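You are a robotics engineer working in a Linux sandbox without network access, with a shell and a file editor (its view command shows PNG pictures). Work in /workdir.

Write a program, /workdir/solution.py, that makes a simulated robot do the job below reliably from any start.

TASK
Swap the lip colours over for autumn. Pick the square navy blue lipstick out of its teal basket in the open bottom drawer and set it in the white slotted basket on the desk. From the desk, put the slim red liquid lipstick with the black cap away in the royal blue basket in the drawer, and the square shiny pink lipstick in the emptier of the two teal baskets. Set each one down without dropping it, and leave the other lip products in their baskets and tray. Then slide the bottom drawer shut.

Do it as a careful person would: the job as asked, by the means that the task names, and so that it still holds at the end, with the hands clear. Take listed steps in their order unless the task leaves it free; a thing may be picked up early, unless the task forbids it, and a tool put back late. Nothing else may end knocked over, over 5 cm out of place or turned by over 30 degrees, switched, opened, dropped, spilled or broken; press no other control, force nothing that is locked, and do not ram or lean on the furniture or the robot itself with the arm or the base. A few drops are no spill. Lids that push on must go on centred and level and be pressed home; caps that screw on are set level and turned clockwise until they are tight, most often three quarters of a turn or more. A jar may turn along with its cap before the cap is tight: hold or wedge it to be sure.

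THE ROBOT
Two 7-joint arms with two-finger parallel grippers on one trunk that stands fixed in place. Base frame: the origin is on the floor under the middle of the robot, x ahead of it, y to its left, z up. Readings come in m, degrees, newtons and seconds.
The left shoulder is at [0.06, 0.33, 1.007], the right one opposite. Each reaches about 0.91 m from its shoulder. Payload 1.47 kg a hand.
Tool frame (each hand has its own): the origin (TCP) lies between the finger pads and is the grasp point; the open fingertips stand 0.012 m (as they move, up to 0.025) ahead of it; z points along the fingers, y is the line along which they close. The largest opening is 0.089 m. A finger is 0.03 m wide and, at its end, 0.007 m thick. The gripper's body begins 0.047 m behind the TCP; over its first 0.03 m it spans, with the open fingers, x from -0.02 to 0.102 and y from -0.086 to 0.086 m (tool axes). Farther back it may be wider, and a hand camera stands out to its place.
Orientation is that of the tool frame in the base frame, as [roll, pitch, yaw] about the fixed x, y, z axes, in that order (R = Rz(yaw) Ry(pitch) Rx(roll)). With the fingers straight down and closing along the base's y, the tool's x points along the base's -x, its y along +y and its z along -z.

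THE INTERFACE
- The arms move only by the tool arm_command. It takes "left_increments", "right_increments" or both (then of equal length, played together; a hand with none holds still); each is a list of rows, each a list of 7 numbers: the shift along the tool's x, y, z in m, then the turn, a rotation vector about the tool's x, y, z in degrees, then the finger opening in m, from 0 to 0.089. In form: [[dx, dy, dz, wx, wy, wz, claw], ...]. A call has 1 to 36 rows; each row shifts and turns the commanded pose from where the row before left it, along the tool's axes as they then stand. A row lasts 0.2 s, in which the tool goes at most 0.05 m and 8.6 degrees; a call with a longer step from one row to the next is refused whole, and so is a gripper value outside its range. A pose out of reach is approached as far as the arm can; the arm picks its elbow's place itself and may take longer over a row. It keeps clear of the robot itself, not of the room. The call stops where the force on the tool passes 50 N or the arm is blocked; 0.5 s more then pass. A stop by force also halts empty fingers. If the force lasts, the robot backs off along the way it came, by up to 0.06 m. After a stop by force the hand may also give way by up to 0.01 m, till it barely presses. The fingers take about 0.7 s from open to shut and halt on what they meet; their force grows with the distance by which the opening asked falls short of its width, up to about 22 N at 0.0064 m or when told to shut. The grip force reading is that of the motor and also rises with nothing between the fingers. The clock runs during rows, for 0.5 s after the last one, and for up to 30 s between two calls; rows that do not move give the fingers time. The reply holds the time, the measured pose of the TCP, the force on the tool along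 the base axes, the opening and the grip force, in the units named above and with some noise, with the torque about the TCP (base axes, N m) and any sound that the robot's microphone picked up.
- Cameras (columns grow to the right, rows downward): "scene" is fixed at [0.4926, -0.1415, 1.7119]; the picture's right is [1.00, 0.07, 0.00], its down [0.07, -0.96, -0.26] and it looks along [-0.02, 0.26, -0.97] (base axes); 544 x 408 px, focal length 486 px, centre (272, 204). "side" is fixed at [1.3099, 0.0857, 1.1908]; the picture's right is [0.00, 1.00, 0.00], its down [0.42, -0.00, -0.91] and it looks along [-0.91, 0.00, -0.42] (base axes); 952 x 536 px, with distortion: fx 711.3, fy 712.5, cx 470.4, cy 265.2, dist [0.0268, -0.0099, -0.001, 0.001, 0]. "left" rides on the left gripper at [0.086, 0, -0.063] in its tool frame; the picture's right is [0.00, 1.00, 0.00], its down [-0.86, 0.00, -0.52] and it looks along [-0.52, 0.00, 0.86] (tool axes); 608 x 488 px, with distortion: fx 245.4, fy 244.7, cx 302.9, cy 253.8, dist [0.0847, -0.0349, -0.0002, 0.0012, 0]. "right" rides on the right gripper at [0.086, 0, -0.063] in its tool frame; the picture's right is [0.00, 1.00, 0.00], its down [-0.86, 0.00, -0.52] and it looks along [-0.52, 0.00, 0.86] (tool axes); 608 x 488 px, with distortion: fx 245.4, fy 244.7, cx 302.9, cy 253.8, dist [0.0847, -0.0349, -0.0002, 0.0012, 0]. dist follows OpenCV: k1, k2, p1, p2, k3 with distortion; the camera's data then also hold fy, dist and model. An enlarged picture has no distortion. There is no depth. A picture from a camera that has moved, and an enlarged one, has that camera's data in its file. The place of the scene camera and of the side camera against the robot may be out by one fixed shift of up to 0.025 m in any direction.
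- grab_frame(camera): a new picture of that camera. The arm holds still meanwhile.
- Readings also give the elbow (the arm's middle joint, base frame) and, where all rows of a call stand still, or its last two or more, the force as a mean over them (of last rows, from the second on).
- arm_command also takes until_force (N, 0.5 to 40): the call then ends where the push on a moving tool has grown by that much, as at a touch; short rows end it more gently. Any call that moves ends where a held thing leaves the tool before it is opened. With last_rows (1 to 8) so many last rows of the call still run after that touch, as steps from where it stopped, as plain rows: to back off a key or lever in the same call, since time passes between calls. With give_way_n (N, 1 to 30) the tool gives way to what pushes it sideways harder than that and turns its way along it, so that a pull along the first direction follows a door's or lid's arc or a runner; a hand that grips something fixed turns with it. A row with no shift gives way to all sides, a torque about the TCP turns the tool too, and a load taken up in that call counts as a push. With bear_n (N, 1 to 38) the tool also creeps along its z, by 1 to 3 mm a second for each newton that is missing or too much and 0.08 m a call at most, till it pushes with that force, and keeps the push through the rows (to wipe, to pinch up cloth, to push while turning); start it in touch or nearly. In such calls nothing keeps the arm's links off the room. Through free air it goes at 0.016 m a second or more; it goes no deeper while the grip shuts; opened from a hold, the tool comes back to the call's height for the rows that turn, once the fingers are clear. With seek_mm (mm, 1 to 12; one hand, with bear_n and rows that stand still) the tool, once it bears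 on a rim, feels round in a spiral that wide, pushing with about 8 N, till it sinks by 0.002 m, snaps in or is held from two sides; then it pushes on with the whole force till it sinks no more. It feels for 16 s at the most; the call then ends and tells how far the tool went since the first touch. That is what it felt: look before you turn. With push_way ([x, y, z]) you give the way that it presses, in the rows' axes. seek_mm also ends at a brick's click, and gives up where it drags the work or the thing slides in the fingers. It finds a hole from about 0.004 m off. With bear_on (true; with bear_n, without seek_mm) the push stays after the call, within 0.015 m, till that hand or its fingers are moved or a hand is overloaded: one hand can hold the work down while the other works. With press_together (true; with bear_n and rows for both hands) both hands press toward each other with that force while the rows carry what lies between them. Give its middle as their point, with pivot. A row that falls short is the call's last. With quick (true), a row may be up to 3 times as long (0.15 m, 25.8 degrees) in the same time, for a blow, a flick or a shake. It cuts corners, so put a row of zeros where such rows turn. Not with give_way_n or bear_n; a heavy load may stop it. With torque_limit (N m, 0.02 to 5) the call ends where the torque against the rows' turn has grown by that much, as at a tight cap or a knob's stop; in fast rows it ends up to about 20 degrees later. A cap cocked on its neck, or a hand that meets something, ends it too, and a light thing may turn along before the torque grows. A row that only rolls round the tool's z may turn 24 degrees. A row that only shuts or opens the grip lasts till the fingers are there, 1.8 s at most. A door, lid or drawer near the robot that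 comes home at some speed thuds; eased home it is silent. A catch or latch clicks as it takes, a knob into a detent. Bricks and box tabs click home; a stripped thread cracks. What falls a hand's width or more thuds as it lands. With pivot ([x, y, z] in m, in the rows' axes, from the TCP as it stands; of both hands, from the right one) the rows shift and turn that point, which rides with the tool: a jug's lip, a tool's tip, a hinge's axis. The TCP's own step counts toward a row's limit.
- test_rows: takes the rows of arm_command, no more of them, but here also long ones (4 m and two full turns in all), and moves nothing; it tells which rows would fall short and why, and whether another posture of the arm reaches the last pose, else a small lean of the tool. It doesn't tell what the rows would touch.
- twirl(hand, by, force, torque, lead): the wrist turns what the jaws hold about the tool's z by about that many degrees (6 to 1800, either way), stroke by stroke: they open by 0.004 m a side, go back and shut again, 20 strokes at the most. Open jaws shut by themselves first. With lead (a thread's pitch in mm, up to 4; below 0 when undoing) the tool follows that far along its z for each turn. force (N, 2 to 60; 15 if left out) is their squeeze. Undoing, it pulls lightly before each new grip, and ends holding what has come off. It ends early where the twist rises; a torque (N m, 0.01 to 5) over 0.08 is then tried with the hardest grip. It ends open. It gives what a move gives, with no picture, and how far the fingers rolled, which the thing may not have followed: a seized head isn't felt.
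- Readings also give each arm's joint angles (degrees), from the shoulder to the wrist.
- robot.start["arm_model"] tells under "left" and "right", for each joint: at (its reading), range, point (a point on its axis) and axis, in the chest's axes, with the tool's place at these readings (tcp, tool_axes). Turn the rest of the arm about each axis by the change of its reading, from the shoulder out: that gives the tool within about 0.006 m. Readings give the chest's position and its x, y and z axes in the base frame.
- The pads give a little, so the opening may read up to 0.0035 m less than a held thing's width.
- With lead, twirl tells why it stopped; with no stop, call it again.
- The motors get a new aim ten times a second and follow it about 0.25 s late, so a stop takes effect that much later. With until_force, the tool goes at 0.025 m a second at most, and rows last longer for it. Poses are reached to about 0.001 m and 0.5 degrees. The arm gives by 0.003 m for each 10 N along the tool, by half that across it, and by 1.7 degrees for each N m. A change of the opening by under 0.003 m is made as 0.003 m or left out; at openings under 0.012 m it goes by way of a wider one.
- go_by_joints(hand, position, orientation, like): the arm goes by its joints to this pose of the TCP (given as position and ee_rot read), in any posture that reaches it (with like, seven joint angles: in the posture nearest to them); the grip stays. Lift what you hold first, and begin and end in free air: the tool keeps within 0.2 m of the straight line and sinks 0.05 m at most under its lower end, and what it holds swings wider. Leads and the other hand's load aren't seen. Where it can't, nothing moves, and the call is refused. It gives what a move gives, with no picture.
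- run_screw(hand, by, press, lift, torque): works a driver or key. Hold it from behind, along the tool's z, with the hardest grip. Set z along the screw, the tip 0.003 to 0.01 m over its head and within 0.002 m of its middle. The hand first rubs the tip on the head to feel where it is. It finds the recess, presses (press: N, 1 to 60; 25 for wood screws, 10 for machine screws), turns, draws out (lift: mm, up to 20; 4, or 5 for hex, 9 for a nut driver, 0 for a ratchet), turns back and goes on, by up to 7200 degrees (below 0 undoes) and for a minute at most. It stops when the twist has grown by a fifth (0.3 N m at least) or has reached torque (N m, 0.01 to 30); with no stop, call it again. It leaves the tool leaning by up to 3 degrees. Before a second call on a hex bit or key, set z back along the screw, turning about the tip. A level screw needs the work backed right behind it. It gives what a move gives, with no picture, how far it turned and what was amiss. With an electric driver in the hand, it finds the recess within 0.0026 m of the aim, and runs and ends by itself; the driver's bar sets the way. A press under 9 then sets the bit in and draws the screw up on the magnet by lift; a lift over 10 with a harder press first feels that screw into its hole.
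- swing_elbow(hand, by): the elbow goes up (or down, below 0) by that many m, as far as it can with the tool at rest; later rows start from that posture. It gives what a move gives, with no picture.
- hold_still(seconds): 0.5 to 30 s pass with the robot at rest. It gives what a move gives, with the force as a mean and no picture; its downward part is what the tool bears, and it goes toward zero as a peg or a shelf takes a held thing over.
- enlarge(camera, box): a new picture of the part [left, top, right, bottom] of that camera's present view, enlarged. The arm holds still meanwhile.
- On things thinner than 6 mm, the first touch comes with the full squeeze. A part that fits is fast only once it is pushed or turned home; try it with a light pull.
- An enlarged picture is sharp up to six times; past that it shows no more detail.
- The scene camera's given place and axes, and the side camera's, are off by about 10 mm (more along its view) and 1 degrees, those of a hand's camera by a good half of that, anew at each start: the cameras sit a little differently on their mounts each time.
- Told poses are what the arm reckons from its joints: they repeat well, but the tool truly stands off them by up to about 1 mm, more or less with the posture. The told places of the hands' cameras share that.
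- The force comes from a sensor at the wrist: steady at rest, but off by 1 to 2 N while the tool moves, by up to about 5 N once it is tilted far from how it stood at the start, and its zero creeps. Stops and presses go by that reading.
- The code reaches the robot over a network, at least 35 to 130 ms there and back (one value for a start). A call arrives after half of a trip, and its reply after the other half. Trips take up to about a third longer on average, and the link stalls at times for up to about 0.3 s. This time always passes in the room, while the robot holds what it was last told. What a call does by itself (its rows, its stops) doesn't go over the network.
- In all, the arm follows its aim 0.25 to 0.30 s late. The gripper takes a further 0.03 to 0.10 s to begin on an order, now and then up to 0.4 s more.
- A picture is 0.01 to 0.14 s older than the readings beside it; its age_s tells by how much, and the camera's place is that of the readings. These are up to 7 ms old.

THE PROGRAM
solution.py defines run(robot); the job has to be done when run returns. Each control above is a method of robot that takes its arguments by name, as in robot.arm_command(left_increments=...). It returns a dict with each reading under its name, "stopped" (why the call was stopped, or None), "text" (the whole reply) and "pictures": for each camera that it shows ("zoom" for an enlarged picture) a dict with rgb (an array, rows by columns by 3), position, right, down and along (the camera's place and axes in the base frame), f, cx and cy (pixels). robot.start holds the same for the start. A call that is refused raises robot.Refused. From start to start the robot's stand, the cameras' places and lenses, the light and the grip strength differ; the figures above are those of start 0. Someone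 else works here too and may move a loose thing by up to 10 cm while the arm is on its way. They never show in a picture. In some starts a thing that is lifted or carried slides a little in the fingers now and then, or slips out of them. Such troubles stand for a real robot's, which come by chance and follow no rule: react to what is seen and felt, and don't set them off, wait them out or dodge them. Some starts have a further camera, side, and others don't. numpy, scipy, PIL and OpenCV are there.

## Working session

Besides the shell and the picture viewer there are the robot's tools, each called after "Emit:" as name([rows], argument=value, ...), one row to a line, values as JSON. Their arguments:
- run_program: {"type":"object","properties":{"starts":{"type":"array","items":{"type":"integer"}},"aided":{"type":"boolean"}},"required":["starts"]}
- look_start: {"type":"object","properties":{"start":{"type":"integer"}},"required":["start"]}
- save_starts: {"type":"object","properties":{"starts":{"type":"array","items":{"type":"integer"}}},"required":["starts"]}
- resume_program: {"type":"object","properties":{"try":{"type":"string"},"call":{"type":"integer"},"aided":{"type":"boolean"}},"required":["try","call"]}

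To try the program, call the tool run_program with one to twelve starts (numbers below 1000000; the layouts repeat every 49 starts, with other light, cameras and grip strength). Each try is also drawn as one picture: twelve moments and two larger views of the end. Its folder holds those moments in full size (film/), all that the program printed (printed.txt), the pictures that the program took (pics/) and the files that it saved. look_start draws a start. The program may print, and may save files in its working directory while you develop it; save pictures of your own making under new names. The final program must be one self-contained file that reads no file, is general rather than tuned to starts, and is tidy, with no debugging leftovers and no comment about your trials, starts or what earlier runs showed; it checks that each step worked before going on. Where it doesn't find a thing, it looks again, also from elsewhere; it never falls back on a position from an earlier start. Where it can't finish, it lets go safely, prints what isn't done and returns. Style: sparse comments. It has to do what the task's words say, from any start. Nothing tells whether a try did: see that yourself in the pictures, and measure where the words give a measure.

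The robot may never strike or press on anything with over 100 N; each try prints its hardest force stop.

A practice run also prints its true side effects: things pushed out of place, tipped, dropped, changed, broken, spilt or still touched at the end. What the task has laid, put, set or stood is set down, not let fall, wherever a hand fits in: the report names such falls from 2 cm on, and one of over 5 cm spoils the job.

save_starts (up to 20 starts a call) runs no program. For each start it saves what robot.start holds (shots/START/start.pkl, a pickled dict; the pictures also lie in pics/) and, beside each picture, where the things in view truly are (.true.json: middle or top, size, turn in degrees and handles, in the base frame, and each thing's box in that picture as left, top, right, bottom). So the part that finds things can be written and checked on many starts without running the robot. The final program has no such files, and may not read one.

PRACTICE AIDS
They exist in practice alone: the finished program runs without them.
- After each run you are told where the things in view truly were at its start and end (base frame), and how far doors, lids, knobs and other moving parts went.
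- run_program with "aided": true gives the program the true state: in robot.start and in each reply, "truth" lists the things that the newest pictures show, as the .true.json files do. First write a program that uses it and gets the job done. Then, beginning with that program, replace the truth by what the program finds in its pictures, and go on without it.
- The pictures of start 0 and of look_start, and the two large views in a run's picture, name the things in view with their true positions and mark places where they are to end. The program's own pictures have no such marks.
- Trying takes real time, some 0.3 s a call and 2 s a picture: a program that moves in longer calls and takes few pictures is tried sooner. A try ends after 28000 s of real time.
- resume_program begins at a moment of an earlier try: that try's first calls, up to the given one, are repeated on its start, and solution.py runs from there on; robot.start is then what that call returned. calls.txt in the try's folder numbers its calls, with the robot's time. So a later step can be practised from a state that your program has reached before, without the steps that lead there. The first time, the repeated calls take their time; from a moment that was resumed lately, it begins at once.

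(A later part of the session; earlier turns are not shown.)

```bash
cd /workdir && cat src/f_job.py
```

```text
# ---------------------------------------------------------------- the job

PARK = (0.22, 0.08, 0.10)  # ahead of, outside of and over the shoulder
MIN_QUALITY = 0.45
ATTEMPTS = 6


class Job:
    def __init__(self, robot):
        self.robot = robot
        readings = dict(robot.start)
        self.arms = [Arm(robot, side, readings) for side in ('left', 'right')]
        self.room = None
        self.white = self.blue = self.emptier = None
        self.first_views, self.homes = [], {}

    # ---- getting about

    def go(self, pose, step=0.035):
        self.arm.move(self.room.route(self.arm, pose), step)

    def views_of(self, target, *stances):
        """One view for each stance: twist, distance and lean."""
        views = []
        for twist, *rest in stances:
            self.go(self.room.viewpoint(self.arm, target, self.arm.sign * twist, *rest))
            views.append(self.arm.look())
        return views

    def park(self, arm):
        if not arm.parked:
            home = arm.shoulder + np.array(PARK) * [1, arm.sign, 1]
            clear = np.array([home[0] + 0.06, arm.sign * max(arm.sign * arm.pose.p[1], 0.1), home[2]])
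            first, last = [Pose(p, hand_axes(heading(p - arm.shoulder) - 110 * arm.sign)) for p in (clear, home)]
            arm.move(self.room.route(arm, first) + [arm.posture(last)], 0.04)
            arm.parked = True

    def engage(self, arm):
        for other in self.arms:
            if other is not arm:
                self.park(other)
        self.arm = arm
        if not arm.camera.calibrated:
            self.calibrate()

    # ---- finding things

    def survey(self):
        pictures = list(self.robot.start['pictures'].values())
        rough = rough_baskets([View(picture, Camera()) for picture in pictures])
        if rough is None:
            for arm in self.arms:
                arm.move([arm.posture() + [-0.06, 0.04 * arm.sign, 0.1, 0, 0, 0]])
            pictures += [self.robot.grab_frame(camera=name)['pictures'][name] for name in ('scene', 'left', 'right')]
            rough = rough_baskets([View(picture, Camera()) for picture in pictures])
        if rough is None:
            raise Trouble('the open drawer is not to be seen')
        teal, blue = rough
        frame = Pose(teal, turn('z', heading(teal - blue) - 90))
        self.room = Room(teal[2] - DRAWER_FLOOR - BASKET_DEPTH, Drawer(Pose(frame.world([0, 0.1, 0.01]), frame.R), 0.3))
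        self.engage(self.arms[0])
        views = self.find_white()
        found = [self.recognise(NAVY, self.first_views, self.room.in_teal)]
        found += [self.recognise(item, views, self.room.on_desk) for item in (RED, PINK)]
        self.homes = {item.name: item for item in found if item is not None}
        self.room.loose.update(self.homes)

    def calibrate(self):
        """Measures the camera's mount, the baskets and the drawer in views from all round."""
        arm, room, views = self.arm, self.room, []
        arm.opening = OPEN
        for stances in (((-125, 0.2, 0), (-85, 0.17, 12), (-45, 0.19, 0), (10, 0.19, 0)), ((-20, 0.24, 10), (-100, 0.24, 0))):
            middle = room.drawer.pose.world([0, -0.11, -0.01])
            views += self.views_of(middle, *stances)
            arm.camera.mount = np.zeros(6)
            middle[2] = rim_height(views, middle)
            baskets = basket_guesses(views, 'teal', middle, 0.27, 2) + basket_guesses(views, 'blue', middle, 0.27, 1)
            if len(baskets) < 3 or min(fit_rims(views, baskets, arm.camera, True, (16, 10, 5, 3, 2.5))) < 0.7:
                continue
            desk = baskets[0].floor - BASKET_BASE - DRAWER_FLOOR
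            drawer = find_drawer(views, baskets, desk)
            if drawer is not None:
                drawer.travel = measure_travel(views, drawer, desk)
                if drawer.travel:
                    break
        else:
            raise Trouble('the baskets in the drawer cannot be made out')
        arm.camera.calibrated = True
        arm.camera.cast = colour_cast(views, drawer)
        #D note('calibrated', arm.side, 'desk', round(desk, 4), 'drawer', mm(drawer.pose.p), round(heading(drawer.pose.R[:, 0]), 1), 'travel', round(drawer.travel, 4), [mm(b.pose.p) for b in baskets], 'cast', arm.camera.cast.round(2))
        if not room.baskets:
            room.desk, room.drawer, room.baskets = desk, drawer, baskets
            bare = [basket.survey(views) for basket in baskets]
            self.emptier, self.blue = baskets[int(bare[1] > bare[0])], baskets[2]
            self.first_views = views

    def find_white(self):
        """Finds the white basket on the desk; returns the views taken."""
        room = self.room
        for spot in ([0.03, 0.17], [0.12, 0.22], [0.0, 0.3]):
            target = np.r_[room.drawer.pose.world(np.r_[spot, 0])[:2], room.desk]
            views = self.views_of(target, (-10, 0.27, 0), (-100, 0.25, 10))
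            guesses = basket_guesses(views, 'white', target + UP * (BASKET_DEPTH + BASKET_BASE), 0.33, 4)
            guesses = [guess for guess in guesses if not room.drawer.holds(guess.pose.p)]
            shares = [fit_rims(views, [guess])[0] for guess in guesses]
            #D note('white', [(mm(g.pose.p), round(s, 2)) for g, s in zip(guesses, shares)])
            if max(shares, default=0) > 0.75:
                best = guesses[int(np.argmax(shares))]
                if self.white is None:
                    self.white = best
                    room.baskets.append(best)
                self.white.pose = best.pose
                return views
        raise Trouble('the white basket is not to be found')

    def top_only(self, item):
        """Among the baskets a mirror case shows its own colour only on top."""
        return item.mirror and self.room.basket_at(item.pose.p) is not None

    def likeness(self, item, views):
        return Silhouette(item, views, self.top_only(item)).quality(item.pose)

    def recognise(self, item, views, where):
        """The best match for a lipstick where it may be; what lay in the drawer all along is no match."""
        room = self.room
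        guesses = []
        for view, level in itertools.product(views, (room.desk, self.blue.floor, self.blue.floor + LAYER)):
            for guess in lipstick_guesses(item, view, [level]):
                if room.drawer.holds(guess.pose.p) == (level > room.desk) and where(guess.pose.p):
                    guesses.append(guess)

        def merit(guess):
            old = item.name in self.homes and room.drawer.holds(guess.pose.p) and not self.at_home(guess)
            return self.likeness(guess, views) - (max(self.likeness(guess, self.first_views), 0) if old else 0)

        matches = [refine(guess, views, self.top_only(guess)) for guess in sorted(guesses, key=merit)[-5:]]
        matches = [replace(match, quality=merit(match)) for match in matches]
        #D note('recognise', item.name, len(guesses), [(show(m)) for m in matches[::-1][:4]])
        return max((match for match in matches if match.quality > MIN_QUALITY), key=lambda match: match.quality, default=None)

    def at_home(self, item):
        return np.linalg.norm(self.homes[item.name].pose.p - item.pose.p) < 0.05

    def search(self, item, last_seen):
        room = self.room
        self.arm.opening = OPEN
        spots = [[0, -0.12], [0, 0.15], [0.1, 0.22], [0, -0.24]]
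        targets = [room.drawer.pose.world([x, y, -0.05]) for x, y in spots]
        if last_seen is not None:
            targets.insert(0, np.r_[last_seen[:2], targets[0][2]])
        for target in targets:
            found = self.recognise(item, self.views_of(target, (-20, 0.2, 0), (-110, 0.18, 15)), room.in_range)
            if found is not None:
                return found
        return None

    # ---- moving a lipstick

    def transfer(self, item, basket):
        room = self.room
        found = room.loose.get(item.name)
        last_seen, placed = None, None
        for _ in range(ATTEMPTS):
            try:
                if self.arm.held is None:
                    found = found or self.search(item, last_seen) or placed
                    if found is None:
                        break
                    if basket.holds(found.pose.p, 0.005):
                        return
                    room.loose[item.name], last_seen, placed = found, found.pose.p, None
                    goal = self.pick(found, basket)
                found = None
                placed = self.set_down(goal)
                last_seen = placed.pose.p
                found = self.confirm(placed, placed.lowered(goal.floor if goal else room.desk))
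                if found is not None and basket.holds(found.pose.p, 0.005):
                    return
            except Slipped as trouble:
                #D note('slipped', trouble)
                found, last_seen = None, self.arm.pose.p
                self.rise()
            except Trouble as trouble:
                #D note('trouble', trouble)
                found = None
                self.rise()
        raise Trouble(f'the {item.name} could not be put in its place')

    def rise(self):
        arm = self.arm
        if arm.pose.p[2] < self.room.desk + HOVER - 0.01:
            over, short, _ = self.room.approach(arm.pose)
            arm.move([arm.posture(short), arm.posture(over)], 0.012)

    def confirm(self, *guesses):
        view = self.arm.look()
        seen = max((refine(guess, [view], self.top_only(guess)) for guess in guesses), key=lambda item: item.quality)
        #D note('confirm', show(guesses[0]), '->', show(seen))
        return seen if seen.quality > MIN_QUALITY else None

    def pick(self, item, basket):
        """Takes the lipstick; returns the basket, or None if it must first be relaid on the desk."""
        room = self.room
        for _ in range(4):
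            goal, grip = basket, plan_pick(room, self.arms, item, basket)
            if grip is None:
                goal, grip = None, plan_pick(room, self.arms, item, None)
            if grip is None:
                raise Trouble(f'there is no room to grip the {item.name}')
            #D note('grip', describe(grip))
            self.engage(grip.arm)
            self.arm.opening = grip.opening
            self.go(room.approach(grip.tool)[0])
            seen = self.confirm(item)
            if seen is None:
                raise Trouble(f'the {item.name} is no longer there')
            tool = seen.pose.carry(item.pose.inverse()).carry(grip.tool)
            small, item = seen.pose.near(item.pose, 0.01, 20 if item.upright else 8), seen
            room.loose[item.name] = item
            if small and room.approach_cost(grip.arm, tool, grip.opening, room.obstacles(item, item.bottom), grip.cost + 3) < grip.cost + 3:
                break
        arm = self.arm
        over, short, _ = room.approach(tool)
        arm.move([arm.posture(over), arm.posture(short)], 0.01, until_force=6.0)
        #D arm.look()
        if arm.feel(tool.backed(0.0 if item.upright else -0.008), 2.5, 0.0015):
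            if (tool.p - arm.pose.p) @ tool.R[:, 2] > 0.004:
                raise Trouble(f'the fingers met something beside the {item.name}')
            #D note('touched', mm(tool.local(arm.pose.p), 1), arm.read('contact_force'))
            arm.move([arm.posture(arm.pose.backed(0.0012))])
        #D note('at grip', mm(tool.local(arm.pose.p), 1), arm.read('contact_force'))
        held = replace(grip.held, pose=grip.held.pose.shifted(arm.pose.local(tool.p) * [1, 0, 1]))
        arm.set_fingers(0.0)
        #D note('gripped', arm.gap, arm.read('grasp_force'), arm.read('contact_force'))
        if not -0.005 < arm.gap - item.width < 0.003:
            arm.set_fingers(grip.opening)
            raise Trouble(f'the fingers did not close on the {item.name}')
        arm.held = held
        room.take(item)
        self.rise()
        #D arm.look()
        return goal

    def set_down(self, basket):
        """Lowers what is held until it rests, and lets go; returns it as it then lies."""
        room, arm = self.room, self.arm
        for _ in range(4):
            plan = plan_set_down(room, arm, arm.held, resting_places(room, arm.held, basket), near=arm.pose)
            if plan is None:
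                raise Trouble(f'there is no room to set the {arm.held.name} down')
            #D note('set down', describe(plan))
            over, short, tool = room.approach(plan.tool)
            self.go(over, 0.02)
            if basket is None or self.still_there(basket):
                break
        arm.move([arm.posture(short)], 0.01, until_force=6.0)
        #D arm.look()
        if not arm.feel(tool.backed(-LAYER - 0.006), 3.0, 0.0015):
            raise Trouble(f'the {arm.held.name} found nothing to rest on')
        #D note('touched', mm(tool.local(arm.pose.p), 1), arm.read('contact_force'))
        arm.move([arm.posture(arm.pose.shifted(UP * 0.0005))])
        placed = replace(arm.held, pose=arm.pose.carry(arm.held.pose))
        arm.held = None
        arm.set_fingers(plan.opening)
        room.loose[placed.name] = placed
        self.rise()
        return placed

    def still_there(self, basket):
        """Checks a basket from above, and finds it anew if it has been moved."""
        trial = replace(basket)
        share = fit_rims([self.arm.look()], [trial])[0]
        #D note('basket', basket.kind, round(share, 2), mm(trial.pose.p - basket.pose.p, 1))
        if share > 0.6:
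            unmoved = trial.pose.near(basket.pose, 0.004, 3)
            if not unmoved:
                basket.pose = trial.pose
            return unmoved
        if basket is self.white:
            self.find_white()
            return False
        return True

    # ---- the drawer

    def shut_drawer(self):
        room = self.room
        push = plan_push(room, self.arms)
        if push is None:
            raise Trouble('neither hand can get at the drawer')
        #D note('push', describe(push))
        for other in self.arms:
            if other is not push.arm:
                self.park(other)
        arm = self.arm = push.arm
        out, travel = room.drawer.pose.R[:, 1], room.drawer.travel
        over, short, before = room.approach(push.tool.shifted(0.025 * out))
        arm.opening = 0.0
        self.go(over)
        arm.move([arm.posture(short), arm.posture(before)], 0.01, until_force=6.0)
        #D arm.look()
        arm.feel(push.tool.shifted(-0.02 * out), 38, 0.003)
        #D note('drawer', mm(arm.pose.p - push.tool.p, 1), arm.read('contact_force'))
        arm.feel(push.tool.shifted((0.015 - travel) * out), 38, 0.008)
        #D note('drawer', mm(arm.pose.p - push.tool.p, 1), arm.read('contact_force'))
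        arm.feel(push.tool.shifted((-0.012 - travel) * out), 10, 0.001)
        #D note('drawer', mm(arm.pose.p - push.tool.p, 1), arm.read('contact_force'), travel)
        arm.move([arm.posture(arm.pose.shifted(0.08 * out))], 0.02)
        room.drawer = Drawer(room.drawer.pose.shifted(-travel * out))
        room.baskets = [self.white]
        room.loose = {}
        #D arm.look()
        self.rise()


def run(robot):
    job = Job(robot)
    steps = [('finding the baskets', job.survey),
             ('putting the navy lipstick in the white basket', lambda: job.transfer(NAVY, job.white)),
             ('putting the red liquid lipstick in the blue basket', lambda: job.transfer(RED, job.blue)),
             ('putting the pink lipstick in the emptier teal basket', lambda: job.transfer(PINK, job.emptier)),
             ('shutting the drawer', job.shut_drawer)]
    try:
        while steps:
            steps[0][1]()
            steps.pop(0)
    except (Trouble, robot.Refused) as trouble:
        print(f'Not done: {", ".join(name for name, _ in steps)}; {trouble}.')
    job.park(job.arm)
```

```bash
cd /workdir && cat src/e_plan.py
```

```text
# ---------------------------------------------------------------- planning

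HOVER = 0.14  # height of the tool over the desk between baskets
TIP_CLEARANCE = 0.0015


@dataclass
class Room:
    desk: float
    drawer: Drawer
    baskets: list = field(default_factory=list)
    loose: dict = field(default_factory=dict)  # lipsticks by name, where last seen

    def basket_at(self, point):
        return next((basket for basket in self.baskets if basket.holds(point)), None)

    def in_range(self, point):
        x, y, _ = self.drawer.pose.local(point)
        return abs(x) < 0.4 and -self.drawer.travel < y < 0.45

    def on_desk(self, point):
        return self.in_range(point) and not self.drawer.holds(point, -0.01)

    def in_teal(self, point):
        return any(basket.kind == 'teal' and basket.holds(point) for basket in self.baskets)

    def take(self, item):
        self.loose.pop(item.name, None)
        for basket in self.baskets:
            basket.contents = basket.contents[~item.covers(basket.pose.world(basket.contents))]

    def obstacles(self, ignore=None, level=0.0):
        """Points on all that stands in the way, but for a lipstick and the basket contents below level."""
        points = [self.drawer.walls(), self.drawer.cabinet(), self.fence()]
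        for basket in self.baskets:
            contents = basket.pose.world(basket.contents)
            keep = contents[:, 2] > level + 0.006
            if ignore is not None:
                keep &= ~ignore.covers(contents)
            points += [basket.walls(), contents[keep]]
        points += [item.surface() for name, item in self.loose.items() if ignore is None or name != ignore.name]
        return np.vstack(points)

    def fence(self):
        """The desk beyond the drawer is crowded with tall things, so the hands stay out of it."""
        frame = self.drawer.pose
        beyond = (DRAWER_HALF_WIDTH + 0.05) * np.sign(frame.R[0, 0])
        return frame.world(lattice([beyond], span(-self.drawer.travel, -0.07, 0.02), span(-0.06, 0.24, 0.02)))

    def clearance(self, arm, tool, gap, obstacles):
        """The least distance of the hand and the forearm from the obstacles and the desk."""
        points = tool.local(obstacles)
        near = points[np.all(np.abs(points - [0.02, 0, -0.13]) < [0.12, 0.11, 0.2], axis=1)]
        root, wrist, elbow = arm.joints(tool)
        tall = obstacles[obstacles[:, 2] > self.desk + 0.15]
        return min(hand_distance(near, gap).min(initial=0.035),
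                   tool.world(HAND_CORNERS)[:, 2].min() - self.desk,
                   segment_distance(tall, root, wrist).min() - 0.055,
                   segment_distance(tall, wrist, elbow + [0, 0.05 * arm.sign, 0]).min() - 0.055)

    def approach(self, tool):
        """The poses by which the hand comes down to tool: over it, just short of it, there."""
        short = tool.backed(0.02)
        return [short.shifted(UP * max(self.desk + HOVER - short.p[2], 0.03)), short, tool]

    def approach_cost(self, arm, tool, gap, obstacles, bound):
        over, short, _ = self.approach(tool)
        strain, worst = max(arm.strain(tool), arm.strain(over)), 0.0
        for pose in (tool, short, short.shifted((over.p - short.p) / 2), over):
            if strain + worst >= bound:
                return np.inf
            worst = max(worst, crowding(self.clearance(arm, pose, gap, obstacles)))
        return strain + worst

    def route(self, arm, goal):
        """Postures that take the hand and its load to goal, as low as it can go with room to spare."""
        obstacles = self.obstacles()
        tree = cKDTree(obstacles)

        def room_at(pose):
            free = self.clearance(arm, pose, arm.gap, obstacles)
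            if arm.held is not None:
                free = min(free, tree.query(pose.world(arm.held.surface()))[0].min())
            return free

        start, end = arm.posture(), arm.posture(goal)
        wanted, routes = min(0.02, room_at(arm.pose), room_at(goal)) - 0.003, []
        for height, out in itertools.product((0.0, 0.17, 0.24, 0.32, 0.42), (0.0, 0.06, 0.14)):
            ends = [posture.copy() for posture in (start, end)]
            for posture in ends:
                posture[2] = max(posture[2], self.desk + height)
                posture[:3] += out * self.drawer.pose.R[:, 1]
            postures = [end] if height == out == 0 else ends + [end]
            poses = interpolate([start] + postures, 0.02)
            if max(arm.extent(pose) for pose in poses) < max(MAX_REACH + 0.008, arm.extent(arm.pose)):
                routes.append((min(map(room_at, poses)), postures))
                if routes[-1][0] >= wanted:
                    return postures
        free, postures = max(routes, key=lambda route: route[0], default=(0, None))
        if free < 0.004:
            raise Trouble(f'the {arm.side} arm has no free way')
        return postures

    def viewpoint(self, arm, target, twist, distance, lean=0.0):
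        """A pose, near the one asked for, from which the hand points at target."""
        away, obstacles = unit((target - arm.shoulder) * [1, 1, 0]), self.obstacles()
        changes = itertools.product((0, 10, -10, 20, 30, 40), (0, 12, 24, 36), (0, 25, -25, 50, -50), (0, 0.05))
        for outward, inward, spin, back in sorted(changes, key=lambda c: abs(c[0]) + c[1] + abs(c[2]) + 400 * c[3]):
            axes = hand_axes(heading(away) + twist + spin, (lean + outward) * away - inward * self.drawer.pose.R[:, 1])
            pose = Pose(target, axes).backed(distance + back)
            if arm.strain(pose) < 1.6 and self.clearance(arm, pose, OPEN, obstacles) > 0.03:
                return pose
        raise Trouble(f'the {arm.side} hand cannot get a view')


@dataclass
class Contact:
    """How a hand meets a lipstick, to take it or to set it down."""
    arm: Arm
    tool: Pose
    opening: float
    held: Lipstick  # with its pose in the tool frame
    cost: float


def crowding(clearance):
    if clearance < 0.001:
        return np.inf
    return float(12 * ramp(clearance, 0.008, 0.001) ** 2 + ramp(clearance, 0.02, 0.001))


def cheapest(options, further_cost, bound=np.inf):
    """The option whose own cost and further_cost(option, room left under the best) add up to least."""
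    best = None
    for option in sorted(options, key=lambda option: option.cost):
        if option.cost >= bound:
            break
        total = option.cost + further_cost(option, bound - option.cost)
        if total < bound:
            best, bound = replace(option, cost=total), total
    return best


def grips(arm, item):
    frame = turn('z', heading(item.pose.R[:, 0]))
    if item.upright:
        ways = itertools.product((0, 90, 180, 270), (0,), (0,), (0, 10, -10, 20, -20))
    else:
        ways = itertools.product((0, 180), item.holds, (0, 7, -7, 14, -14, 21, -21), (0, 10, -10, 20, -20, 28, -28))
    for (spin, along, roll, pitch), play in itertools.product(ways, (0.024, 0.016, 0.01)):
        axes = frame @ turn('z', spin) @ turn('x', roll) @ turn('y', pitch) @ FINGERS_DOWN
        anchor = item.pose.world([along, 0, 0])
        if item.upright:
            tool = Pose(anchor + UP * 0.006, axes).backed(tip_ahead(item.width) - 0.018)
            depth = 0.012
        else:
            lowest = (fingertip_corners(item.width + play) @ axes[2]).min()
            ahead = (item.width / 2 + lowest - TIP_CLEARANCE) / axes[2, 2]
            tool = Pose(anchor, axes).backed(ahead)
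            depth = tip_ahead(item.width) - ahead + 0.008 * np.tan(np.radians(abs(pitch)))
        if depth > 0.002:
            # The closing fingers roll it square to their pads.
            squared = Pose(item.pose.p, frame @ turn('z', spin) @ turn('x', roll) @ turn('z', -spin) @ frame.T @ item.pose.R)
            cost = ((roll / 14) ** 2 + (pitch / 16) ** 2 + 3 * ramp(depth, 0.006, 0.002) + 2 * ramp(play, 0.022, 0.01) ** 2
                    + 30 * abs(along - item.holds[0]) * (not item.upright))
            yield Contact(arm, tool, item.width + play, replace(item, pose=tool.inverse().carry(squared)), cost)


def resting_places(room, item, basket):
    """Lipstick poses in a basket, or on the desk without one, each with a cost and the obstacles there."""
    if basket is None:
        frame = Pose(np.r_[room.drawer.pose.world([0, 0.12, 0])[:2], room.desk], room.drawer.pose.R)
        spots, solid, soft = lattice(span(-0.1, 0.1, 0.025), span(-0.03, 0.06, 0.03), [0]), room.obstacles(), []
    else:
        frame = Pose(np.r_[basket.pose.p[:2], basket.floor], basket.pose.R)
        spots = lattice(np.arange(-4, 5) * 0.008, np.arange(-5, 6) * 0.009, [0])
        solid, soft = basket.walls(), basket.pose.world(basket.contents)
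    solid, soft = cKDTree(solid), cKDTree(np.vstack([np.reshape(soft, (-1, 3))[:, :2], [9, 9]]))
    angles = np.arange(0, 360, 15.0) if item.length < 0.08 or basket is None else (0, 8, -8, 180, 172, 188)
    body, places = replace(item, pose=Pose(np.zeros(3), np.eye(3))).surface(), []
    for angle, spot in itertools.product(angles, spots):
        pose = frame.carry(Pose(spot + UP * item.half[2], turn('z', 90 + angle)))
        aside = soft.query(pose.world(body)[:, :2])[0].min()
        on_top = aside < 0.006
        if on_top and item.upright:
            continue
        pose = pose.shifted(UP * LAYER * on_top)
        free = solid.query(pose.world(body))[0].min()
        if free > 0.005 and (basket is None or all(basket.holds(p) for p in pose.world(CORNERS * item.half))):
            cost = 3 * ramp(free, 0.016, 0.005) ** 2 + 20 * np.linalg.norm(spot) + 0.3 * abs(np.sin(np.radians(angle)))
            places.append((cost + (4 if on_top else 3 * ramp(aside, 0.018, 0.006)), pose, on_top))
    places.sort(key=lambda place: place[0])
    obstacles = {on_top: room.obstacles(level=frame.p[2] + LAYER * on_top) for on_top in (False, True)}
    return [(cost - places[0][0], pose, obstacles[bool(on_top)]) for cost, pose, on_top in places[:400]]


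def plan_set_down(room, arm, held, places, bound=30.0, near=None):
    opening, best, mount = held.width + 0.01, None, held.pose.inverse()
    for cost, pose, obstacles in places:
        if cost >= bound:
            break
        for roll in (0,) if held.upright else (0, 8, -8, 16, -16):
            tool = Pose(pose.p, pose.R @ turn('x', roll)).carry(mount)
            total = cost + (roll / 10) ** 2 + (0 if near is None else 0.6 * (not near.near(tool, 1, 10)))
            if total < bound:
                total += room.approach_cost(arm, tool, opening, obstacles, bound - total)
            if total < bound:
                best, bound = Contact(arm, tool, opening, held, total), total
    return best


def plan_pick(room, arms, item, basket):
    """The best grip, by any of the arms, with which the lipstick can also be set down."""
    obstacles = room.obstacles(item, item.bottom)
    places, onward = resting_places(replace(room, loose={k: v for k, v in room.loose.items() if k != item.name}), item, basket), {}

    def further_cost(grip, bound):
        cost = room.approach_cost(grip.arm, grip.tool, grip.opening, obstacles, bound)
        if cost >= bound:
            return np.inf
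        key = (grip.arm.side, *np.round(grip.held.pose.R[:, 0], 2), *np.round(grip.held.pose.R[:, 2], 2),
               round(grip.held.pose.p[0] / 0.004))
        if key not in onward:
            set_down = plan_set_down(room, grip.arm, grip.held, places, bound)
            onward[key] = set_down.cost if set_down else np.inf
        return cost + onward[key]

    options = [replace(grip, cost=grip.cost + 1.5 * arm.parked) for arm in arms for grip in grips(arm, item)]
    return cheapest(options, further_cost, 30.0)


def plan_push(room, arms):
    """A hand and its pose with shut fingertips against the drawer's front, beside the handle."""
    drawer = room.drawer
    across, out = drawer.pose.R[:, 0], drawer.pose.R[:, 1]
    shut = replace(room, drawer=Drawer(drawer.pose.shifted(-drawer.travel * out)), baskets=[
        basket for basket in room.baskets if not drawer.holds(basket.pose.p)])
    at_first, at_last, options = room.obstacles(), shut.obstacles(), []
    for arm, x, lean, aside, spin in itertools.product(
            arms, (-0.1, -0.085, 0.085, 0.1), (35, 42, 50), (0, 12, -12, 24, -24), (0, 90, 180, 270)):
        axes = hand_axes(heading(out) + spin, aside * across - lean * out)
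        tips = fingertip_corners(0.0) @ axes.T
        leading = tips[tips @ out < (tips @ out).min() + 0.001].mean(0)
        spot = np.r_[drawer.pose.world([x, -DRAWER_LIP, 0])[:2], room.desk + HANDLE[2]]
        cost = (aside / 20) ** 2 + (lean - 35) / 15 + 10 * abs(x) + 0.5 * (spin % 180 != 0) + 1.5 * arm.parked
        options.append(Contact(arm, Pose(spot - leading, axes), 0.0, None, cost))

    def further_cost(push, bound):
        before, end = push.tool.shifted(0.025 * out), push.tool.shifted(-drawer.travel * out)
        strain = max(push.arm.strain(pose) for pose in (room.approach(before)[0], before, end))
        if strain >= bound:
            return np.inf
        return strain + max(crowding(room.clearance(push.arm, end, 0.0, at_last)),
                            room.approach_cost(push.arm, before, 0.0, at_first, bound))

    return cheapest(options, further_cost, 30.0)
```

```bash
cd /workdir && cat src/b_view.py
```

```text
# ---------------------------------------------------------------- pictures

# Likelihoods from a = log(R/G) and b = log(B/G), both relative to grey, and log brightness v.
COLOURS = {
    'teal': lambda a, b, v: ramp(a, -0.36, -0.66) * ramp(b, 0.09, 0.22) * ramp(b, 0.58, 0.48),
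    'blue': lambda a, b, v: ramp(a, -0.46, -0.76) * ramp(b, 0.48, 0.58),
    'white': lambda a, b, v: ramp(a - b, 0.26, 0.08) * ramp(abs(a + b), 0.14, 0.07) * ramp(v, 4.4, 4.8),
    'navy': lambda a, b, v: np.maximum(ramp(b, 0.28, 0.44) * ramp(a + b, -0.3, 0.1),
                                       ramp(b, 0.21, 0.36) * ramp(v, 3.55, 3.15) * ramp(a, -1.46, -1.06)),
    'red': lambda a, b, v: ramp(a, 0.3, 0.5) * ramp(b, -0.14, -0.04),
    'black': lambda a, b, v: ramp(v, 4.8, 4.45) * ramp(a, 0.22, 0.1) * ramp(a, -0.56, -0.26) * ramp(b, 0.31, 0.16),
    'pink': lambda a, b, v: np.maximum(ramp(a + b, 0.06, 0.17) * ramp(a, 1.09, 0.74) * ramp(a, -0.16, -0.01)
                                       * ramp(v, 4.0, 4.3), 0.7 * ramp(v, 5.45, 5.54) * ramp(a + b, -0.02, 0.04)),
}


class Camera:
    """What has been learnt about one camera: the error of its mount and its colour cast."""

    def __init__(self):
        self.mount = np.zeros(6)
        self.cast = np.zeros(2)
        self.calibrated = False


class View:
    def __init__(self, picture, camera, tool=None, gap=OPEN):
        self.rgb = np.asarray(picture['rgb'], np.float32)
        self.camera, self.tool, self.gap = camera, tool, gap
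        axes = np.array([picture['right'], picture['down'], picture['along']], float).T
        self.told = Pose(np.array(picture['position'], float), Rotation.from_matrix(axes).as_matrix())
        self.focal = np.array([picture['f'], picture.get('fy', picture['f'])])
        self.centre = np.array([picture['cx'], picture['cy']]) - 0.5
        self.dist = np.array(picture.get('dist', np.zeros(5)), float)
        self.likelihoods = {}
        self.set_mount(camera.mount)

    def set_mount(self, mount):
        self.pose = self.told.carry(Pose(mount[:3], rotation(mount[3:])))

    def project(self, points):
        q = self.pose.local(points)
        depth = np.maximum(q[..., 2], 1e-3)
        x, y = np.clip(q[..., 0] / depth, -9, 9), np.clip(q[..., 1] / depth, -9, 9)
        r2 = np.minimum(x * x + y * y, 2.9)
        k1, k2, p1, p2, k3 = self.dist
        gain = 1 + r2 * (k1 + r2 * (k2 + r2 * k3))
        return np.stack([x * gain + 2 * p1 * x * y + p2 * (r2 + 2 * x * x),
                         y * gain + p1 * (r2 + 2 * y * y) + 2 * p2 * x * y], -1) * self.focal + self.centre

    def rays(self, pixels):
        matrix = np.array([[self.focal[0], 0, self.centre[0]], [0, self.focal[1], self.centre[1]], [0, 0, 1]])
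        flat = cv2.undistortPoints(np.array(pixels, float).reshape(-1, 1, 2), matrix, self.dist)[:, 0]
        return unit(np.c_[flat, np.ones(len(flat))]) @ self.pose.R.T

    def on_level(self, pixels, z):
        rays = self.rays(pixels)
        return self.pose.p + rays * (z - self.pose.p[2]) / np.minimum(rays[:, 2:], -0.05)

    def sample(self, image, points):
        return read_pixels(image, self.project(points))

    @cached_property
    def logs(self):
        r, g, b = np.log(cv2.GaussianBlur(self.rgb, (0, 0), 0.7) + 4).transpose(2, 0, 1)
        return r - g, b - g, (r + g + b) / 3

    @cached_property
    def open_view(self):
        """1 where the gripper does not hide the room."""
        mask = np.ones(self.rgb.shape[:2], np.uint8)
        if self.tool is not None:
            for (a, b, radius, half), s in itertools.product(finger_links(self.gap)[:4], (1, -1)):
                ends = np.array([[0, s * y, z] for y, z in (a, b)])[:, None]
                box = (ends + CORNERS * [half + 0.001, radius + 0.001, radius]).reshape(-1, 3)
                outline = cv2.convexHull(self.project(self.tool.world(box)).round().astype(np.int32))
                cv2.fillConvexPoly(mask, outline, 0)
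            mask[int(0.9 * len(mask)):] = 0
        return mask.astype(np.float32)

    def colour(self, name):
        key = (name, *self.camera.cast)
        if key not in self.likelihoods:
            a, b, value = self.logs
            found = COLOURS[name](a - self.camera.cast[0], b - self.camera.cast[1], value)
            self.likelihoods[key] = (found * self.open_view).astype(np.float32)
        return self.likelihoods[key]

    def contrast(self, name):
        """An image that falls steeply across the outer edge of a thing of that kind."""
        r, g, b = self.rgb.transpose(2, 0, 1)
        if name == 'finger':
            return -60 * np.log((r + g + b) / 3 + 20)
        if name in ('white', 'grey'):
            return 2 * (b - r * float(np.exp(self.camera.cast[1] - self.camera.cast[0] - WOOD_WARMTH)))
        return g - r if name == 'teal' else b - g


def read_pixels(image, pixels):
    at = np.atleast_3d(pixels if pixels.ndim == 3 else pixels[None]).astype(np.float32)
    values = cv2.remap(image, at[..., 0], at[..., 1], cv2.INTER_LINEAR)
    return values if pixels.ndim == 3 else values[0]


def seek_edges(view, image, points, normals, tangents, reach):
    """Finds the steepest outward fall of image within reach pixels of each model edge point."""
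    at = view.project(points)
    along = unit(view.project(points + 1e-3 * tangents) - at)
    out = along[:, ::-1] * [1, -1]
    out *= np.sign(((view.project(points + 1e-3 * normals) - at) * out).sum(1, keepdims=True))
    steps = np.arange(-reach - 1, reach + 1.01, 0.25)
    lines = at[:, None] + steps[:, None] * out[:, None]
    profile = np.mean([read_pixels(image, lines + k * along[:, None]) for k in (-1, 0, 1)], axis=0)
    fall, steps = profile[:, :-8] - profile[:, 8:], steps[4:-4]
    best = (fall * (1 - 0.3 * (steps / reach) ** 2)).argmax(1)
    peak = fall[np.arange(len(fall)), best]
    weight = np.maximum(fall - 0.6 * peak[:, None], 0) * (np.abs(steps - steps[best][:, None]) < 1.6)
    offset = weight @ steps / np.maximum(weight.sum(1), 1e-6)
    return at + offset[:, None] * out, out, peak > 10


def blended(views, name, points):
    """The mean likelihood of a colour at points over the views that see them, and their count."""
    seen = sum(view.sample(view.open_view, points) for view in views)
    total = sum(view.sample(view.colour(name), points) for view in views)
    return total / np.maximum(seen, 0.5), seen


# ---------------------------------------------------------------- baskets and drawer

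@dataclass(eq=False)
class Basket:
    kind: str
    pose: Pose  # middle of the rim; y runs along the long side
    contents: np.ndarray = field(default_factory=lambda: np.zeros((0, 3)))  # in its own frame

    @property
    def half(self):
        return np.array(RIM_HALF[self.kind])

    @property
    def floor(self):
        return self.pose.p[2] - BASKET_DEPTH

    def holds(self, point, margin=0.0):
        return bool(np.all(np.abs(self.pose.local(point)[:2]) < self.half - margin))

    def outline(self):
        points, normals = [], []
        for k in range(4):
            out, along = self.half if k % 2 == 0 else self.half[::-1]
            side = turn('z', 90 * k)
            points += [side @ [out, t * (along - 0.018), 0] for t in np.linspace(-1, 1, 10)]
            normals += [side[:, 0]] * 10
        return np.array(points), np.array(normals)

    def walls(self):
        rings = []
        for depth in span(0, BASKET_DEPTH, 0.005):
            x, y = self.half - 0.002 - BASKET_TAPER * depth / BASKET_DEPTH
            ring = np.vstack([lattice([-x, x], span(-y, y, 0.005), [-depth]),
                              lattice(span(-x, x, 0.005), [-y, y], [-depth])])
            core = np.clip(ring, [0.011 - x, 0.011 - y, -1], [x - 0.011, y - 0.011, 1])
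            rings.append(core + 0.011 * unit(ring - core))
        return self.pose.world(np.vstack(rings))

    def survey(self, views):
        """Notes the parts of the floor that lie covered; returns the share that is bare."""
        x, y = self.half - BASKET_TAPER - 0.006
        cells = lattice(span(-x, x, 0.004), span(-y, y, 0.004), [0.006 - BASKET_DEPTH])
        points, bare, seen = self.pose.world(cells), 0, 0
        for view in views:
            eye = self.pose.local(view.pose.p)
            entry = cells + (eye - cells) * cells[:, 2:] / (cells[:, 2:] - eye[2])
            inside = np.all(np.abs(entry[:, :2]) < self.half - 0.005, axis=1)
            seen += inside * view.sample(view.open_view, points)
            bare += inside * view.sample(view.colour(self.kind), points)
        covered = bare < 0.4 * seen
        self.contents = cells[covered] + UP * (LAYER - 0.006)
        return 1 - covered.sum() / max((seen > 0).sum(), 1)


@dataclass(eq=False)
class Drawer:
    pose: Pose  # middle of the front rim's outer edge; y points out of the cabinet
    travel: float = 0.0
    kind = 'grey'

    def outline(self):
        front = lattice(span(-0.12, 0.12, 0.01), [0], [0])
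        sides = lattice([-DRAWER_HALF_WIDTH, DRAWER_HALF_WIDTH], span(-0.26, -0.03, 0.012), [0])
        normals = np.vstack([np.tile([0, 1.0, 0], (len(front), 1)), unit(sides * [1, 0, 0])])
        return np.vstack([front, sides]), normals

    def holds(self, point, margin=0.0):
        x, y, _ = self.pose.local(point)
        return abs(x) < DRAWER_HALF_WIDTH - margin and y < -margin

    def walls(self):
        inner, ys = DRAWER_HALF_WIDTH - DRAWER_LIP - 0.002, span(-self.travel, 0, 0.006)
        half, reach, height = HANDLE
        return self.pose.world(np.vstack([
            lattice([-DRAWER_HALF_WIDTH, -inner, inner, DRAWER_HALF_WIDTH], ys, [RIM_BEAD]),
            lattice(span(-inner, inner, 0.006), [-DRAWER_LIP, 0], [RIM_BEAD]),
            lattice(span(-half, half, 0.006), [0.01, reach], [height + RIM_BEAD - DRAWER_TOP])]))

    def cabinet(self, margin=0.008):
        """Points a margin outside the cabinet and the handles of its other drawers."""
        half, depth, height = np.array(CABINET) + margin
        grip, reach, level = HANDLE
        back = span(-depth, margin, 0.025)
        points = np.vstack([
            lattice(span(-half, half, 0.015), [margin], span(RAIL_HEIGHT + margin, height, 0.015)),
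            lattice([-half, half], back, span(0, height, 0.025)),
            lattice(span(-half, half, 0.025), back, [height]),
            lattice(span(-grip - margin, grip + margin, 0.008), [reach + margin],
                    [level + k * DRAWER_PITCH + dz for k in (1, 2) for dz in (-margin, margin)])])
        return self.pose.world(points - [0, self.travel, DRAWER_TOP - RIM_BEAD])


def fit_rims(views, things, camera=None, free_height=False, reaches=(12, 7, 4, 2.5)):
    """Fits the poses of rims, and the mount of a camera if given, to the edges in the views.

    Returns for each thing the share of its visible rim that was matched."""
    outlines = [thing.outline() for thing in things]
    starts = [thing.pose for thing in things]
    shared = 6 * (camera is not None) + free_height
    x = np.zeros(shared + 3 * len(things))
    if camera is not None:
        x[:6] = camera.mount

    def apply(values):
        if camera is not None:
            for view in views:
                view.set_mount(values[:6])
        rise = values[shared - 1] if free_height else 0.0
        return [Pose(start.p + [dx, dy, rise], turn('z', np.degrees(spin)) @ start.R)
                for start, (dx, dy, spin) in zip(starts, values[shared:].reshape(-1, 3))]

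    def misses(values):
        poses = apply(values)
        return [weight * ((view.project((view.tool if k is None else poses[k]).world(model)) - at) * out).sum(1)
                for view, k, model, at, out, weight in matches]

    for reach in reaches:
        poses, matches, visible = apply(x), [], np.zeros(len(things))
        for view in views:
            for k, (thing, pose, (model, normals)) in enumerate(zip(things, poses, outlines)):
                points, normals = pose.world(model), normals @ pose.R.T
                at, out, found = seek_edges(view, view.contrast(thing.kind), points, normals,
                                            np.cross(UP, normals), reach)
                sight = view.pose.p - points
                shown = ((sight * normals).sum(1) < 0.18 * sight[:, 2]) & (read_pixels(view.open_view, at + 3 * out) > 0.99)
                visible[k] += shown.sum()
                matches.append((view, k, model[shown & found], at[shown & found], out[shown & found], 1.0))
            if camera is not None:
                model, normals, tangents = finger_edges(view.gap)
                at, out, found = seek_edges(view, view.contrast('finger'), view.tool.world(model),
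                                            normals @ view.tool.R.T, tangents @ view.tool.R.T, 1.7 * reach)
                matches.append((view, None, model[found], at[found], out[found], 0.5))
        spread = np.full(len(x), 0.05)
        if camera is not None:
            spread[:6] = [0.006] * 3 + [0.012] * 3
        x = least_squares(lambda values: np.r_[np.concatenate(misses(values)) * 5 / reach, values / spread],
                          x, loss='cauchy', x_scale=0.001, max_nfev=12).x
    matched = np.zeros(len(things))
    for match, miss in zip(matches, misses(x)):
        if match[1] is not None:
            matched[match[1]] += (np.abs(miss) < 1.0).sum()
    for thing, pose in zip(things, apply(x)):
        thing.pose = pose
    if camera is not None:
        camera.mount = x[:6]
    return matched / np.maximum(visible, 20)


def filled_mask(view, kinds, grid):
    mask = view.sample(sum(view.colour(kind) for kind in kinds), grid) > 0.5
    return ndimage.binary_fill_holes(mask)


def rough_baskets(views):
    """Where the sight lines to the largest teal and blue patches come together, or None."""
    sightings = {'teal': [], 'blue': []}
    for view, kind in itertools.product(views, sightings):
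        mask = cv2.morphologyEx((view.colour(kind) > 0.5).astype(np.uint8), cv2.MORPH_CLOSE, np.ones((9, 9)))
        _, _, stats, centres = cv2.connectedComponentsWithStats(mask)
        areas = stats[1:, cv2.CC_STAT_AREA]
        if areas.max(initial=0) > 600:
            sightings[kind].append((view, centres[1 + areas.argmax()]))
    if len(sightings['teal']) < 2 or not sightings['blue']:
        return None

    def meeting(z):
        groups = [np.vstack([view.on_level(pixel, z) for view, pixel in seen]) for seen in sightings.values()]
        middles = [np.median(group, axis=0) for group in groups]
        misses = np.concatenate([np.linalg.norm(group - middle, axis=1) for group, middle in zip(groups, middles)])
        return np.minimum(misses, 0.08).mean(), middles

    miss, (teal, blue) = min(map(meeting, np.arange(0.55, 0.95, 0.005)), key=lambda found: found[0])
    return (teal, blue) if miss < 0.045 and 0.08 < np.linalg.norm(teal - blue) < 0.25 else None


def rim_height(views, centre):
    """The level on which the drawer's coloured baskets have the same outline in all views."""
    def agreement(z):
        grid = level_grid(np.r_[centre[:2], z], 0.22, 0.003)
        masks = [filled_mask(view, ('teal', 'blue'), grid) for view in views]
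        seen = [view.sample(view.open_view, grid) > 0.99 for view in views]
        pairs = list(itertools.combinations(range(len(views)), 2))
        both = sum((masks[i] & masks[j]).sum() for i, j in pairs)
        either = sum(((masks[i] | masks[j]) & seen[i] & seen[j]).sum() for i, j in pairs)
        return both / max(either, 1)

    return max(centre[2] + np.arange(-0.06, 0.1, 0.005), key=agreement)


def basket_guesses(views, kind, centre, half, count):
    """The best places for a basket-shaped patch of its colour on the level of centre."""
    step = 0.003
    grid = level_grid(centre, half, step)
    seen = sum(view.sample(view.open_view, grid) for view in views)
    image = sum(filled_mask(view, (kind,), grid) for view in views) / np.maximum(seen, 1)
    image = image.astype(np.float32)
    patch, angles, scores = level_grid(np.zeros(3), 0.115, step), np.arange(0, 180, 4.0), []
    for angle in angles:
        d = box_distance((patch @ turn('z', angle))[..., :2], 0, np.array(RIM_HALF[kind]) - 0.012) - 0.012
        inner, band, around = d < 0, (d < 0) & (d > -0.01), (d > 0) & (d < 0.01)
        kernel = 0.5 * inner / inner.sum() + 0.5 * band / band.sum() - 0.7 * around / around.sum()
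        scores.append(cv2.filter2D(image, -1, kernel.astype(np.float32), borderType=cv2.BORDER_CONSTANT))
    scores, guesses = np.array(scores), []
    for _ in range(count):
        k, row, column = np.unravel_index(scores.argmax(), scores.shape)
        if scores[k, row, column] < 0.25:
            break
        guesses.append(Basket(kind, Pose(grid[row, column], turn('z', angles[k]))))
        scores[:, np.linalg.norm(grid - grid[row, column], axis=-1) < 0.11] = -1
    return guesses


def find_drawer(views, baskets, desk):
    """Finds the grey rim around the baskets; the teal ones stand side by side at its front."""
    teal = [basket.pose.p for basket in baskets if basket.kind == 'teal']
    blue = next(basket.pose.p for basket in baskets if basket.kind == 'blue')
    middle, across = np.mean(teal, axis=0), unit(teal[0] - teal[1])
    if np.cross(UP, across) @ (middle - blue) < 0:
        across = -across
    frame = Pose(np.r_[middle[:2], desk + DRAWER_TOP - RIM_BEAD], turn('z', heading(across)))
    guesses = [Drawer(Pose(frame.world([dx, dy, 0]), frame.R)) for dx in (-0.012, 0.012) for dy in (0.095, 0.12)]
    shares = [fit_rims(views, [guess])[0] for guess in guesses]
    return guesses[int(np.argmax(shares))] if max(shares) > 0.4 else None


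def colour_cast(views, drawer):
    """The colour in which the camera shows the drawer's grey rim."""
    points, normals = drawer.outline()
    rim = drawer.pose.world(points - 0.004 * normals + UP * RIM_BEAD)
    return np.median(np.vstack([np.c_[view.sample(view.logs[0], rim), view.sample(view.logs[1], rim)]
                                [view.sample(view.open_view, rim) > 0.99] for view in views]), axis=0)


def measure_travel(views, drawer, desk):
    """How far the drawer stands out: up to the first bright rail that crosses its whole width."""
    ys = np.arange(-0.18, -0.42, -0.001)
    grid = lattice(span(-0.125, 0.125, 0.005), ys, [desk + RAIL_HEIGHT - drawer.pose.p[2]])
    grid = drawer.pose.world(grid).reshape(-1, len(ys), 3)
    found = []
    for view in views:
        seen = view.sample(view.open_view, grid) > 0.99
        value = np.where(seen, view.sample(view.logs[2], grid), np.nan)
        rise = value[:, 4:] - value[:, :-4]
        count = np.isfinite(rise).sum(0)
        score = np.minimum(np.nan_to_num(rise), 0.5).sum(0) / np.maximum(count, 1) * (count > 20)
        strong = np.flatnonzero(score > 0.35)
        if len(strong):
            edge = strong[strong < strong[0] + 6]
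            found.append(-ys[2:-2][edge].mean() - RAIL_SETBACK)
    return float(np.median(found)) if found else None
```

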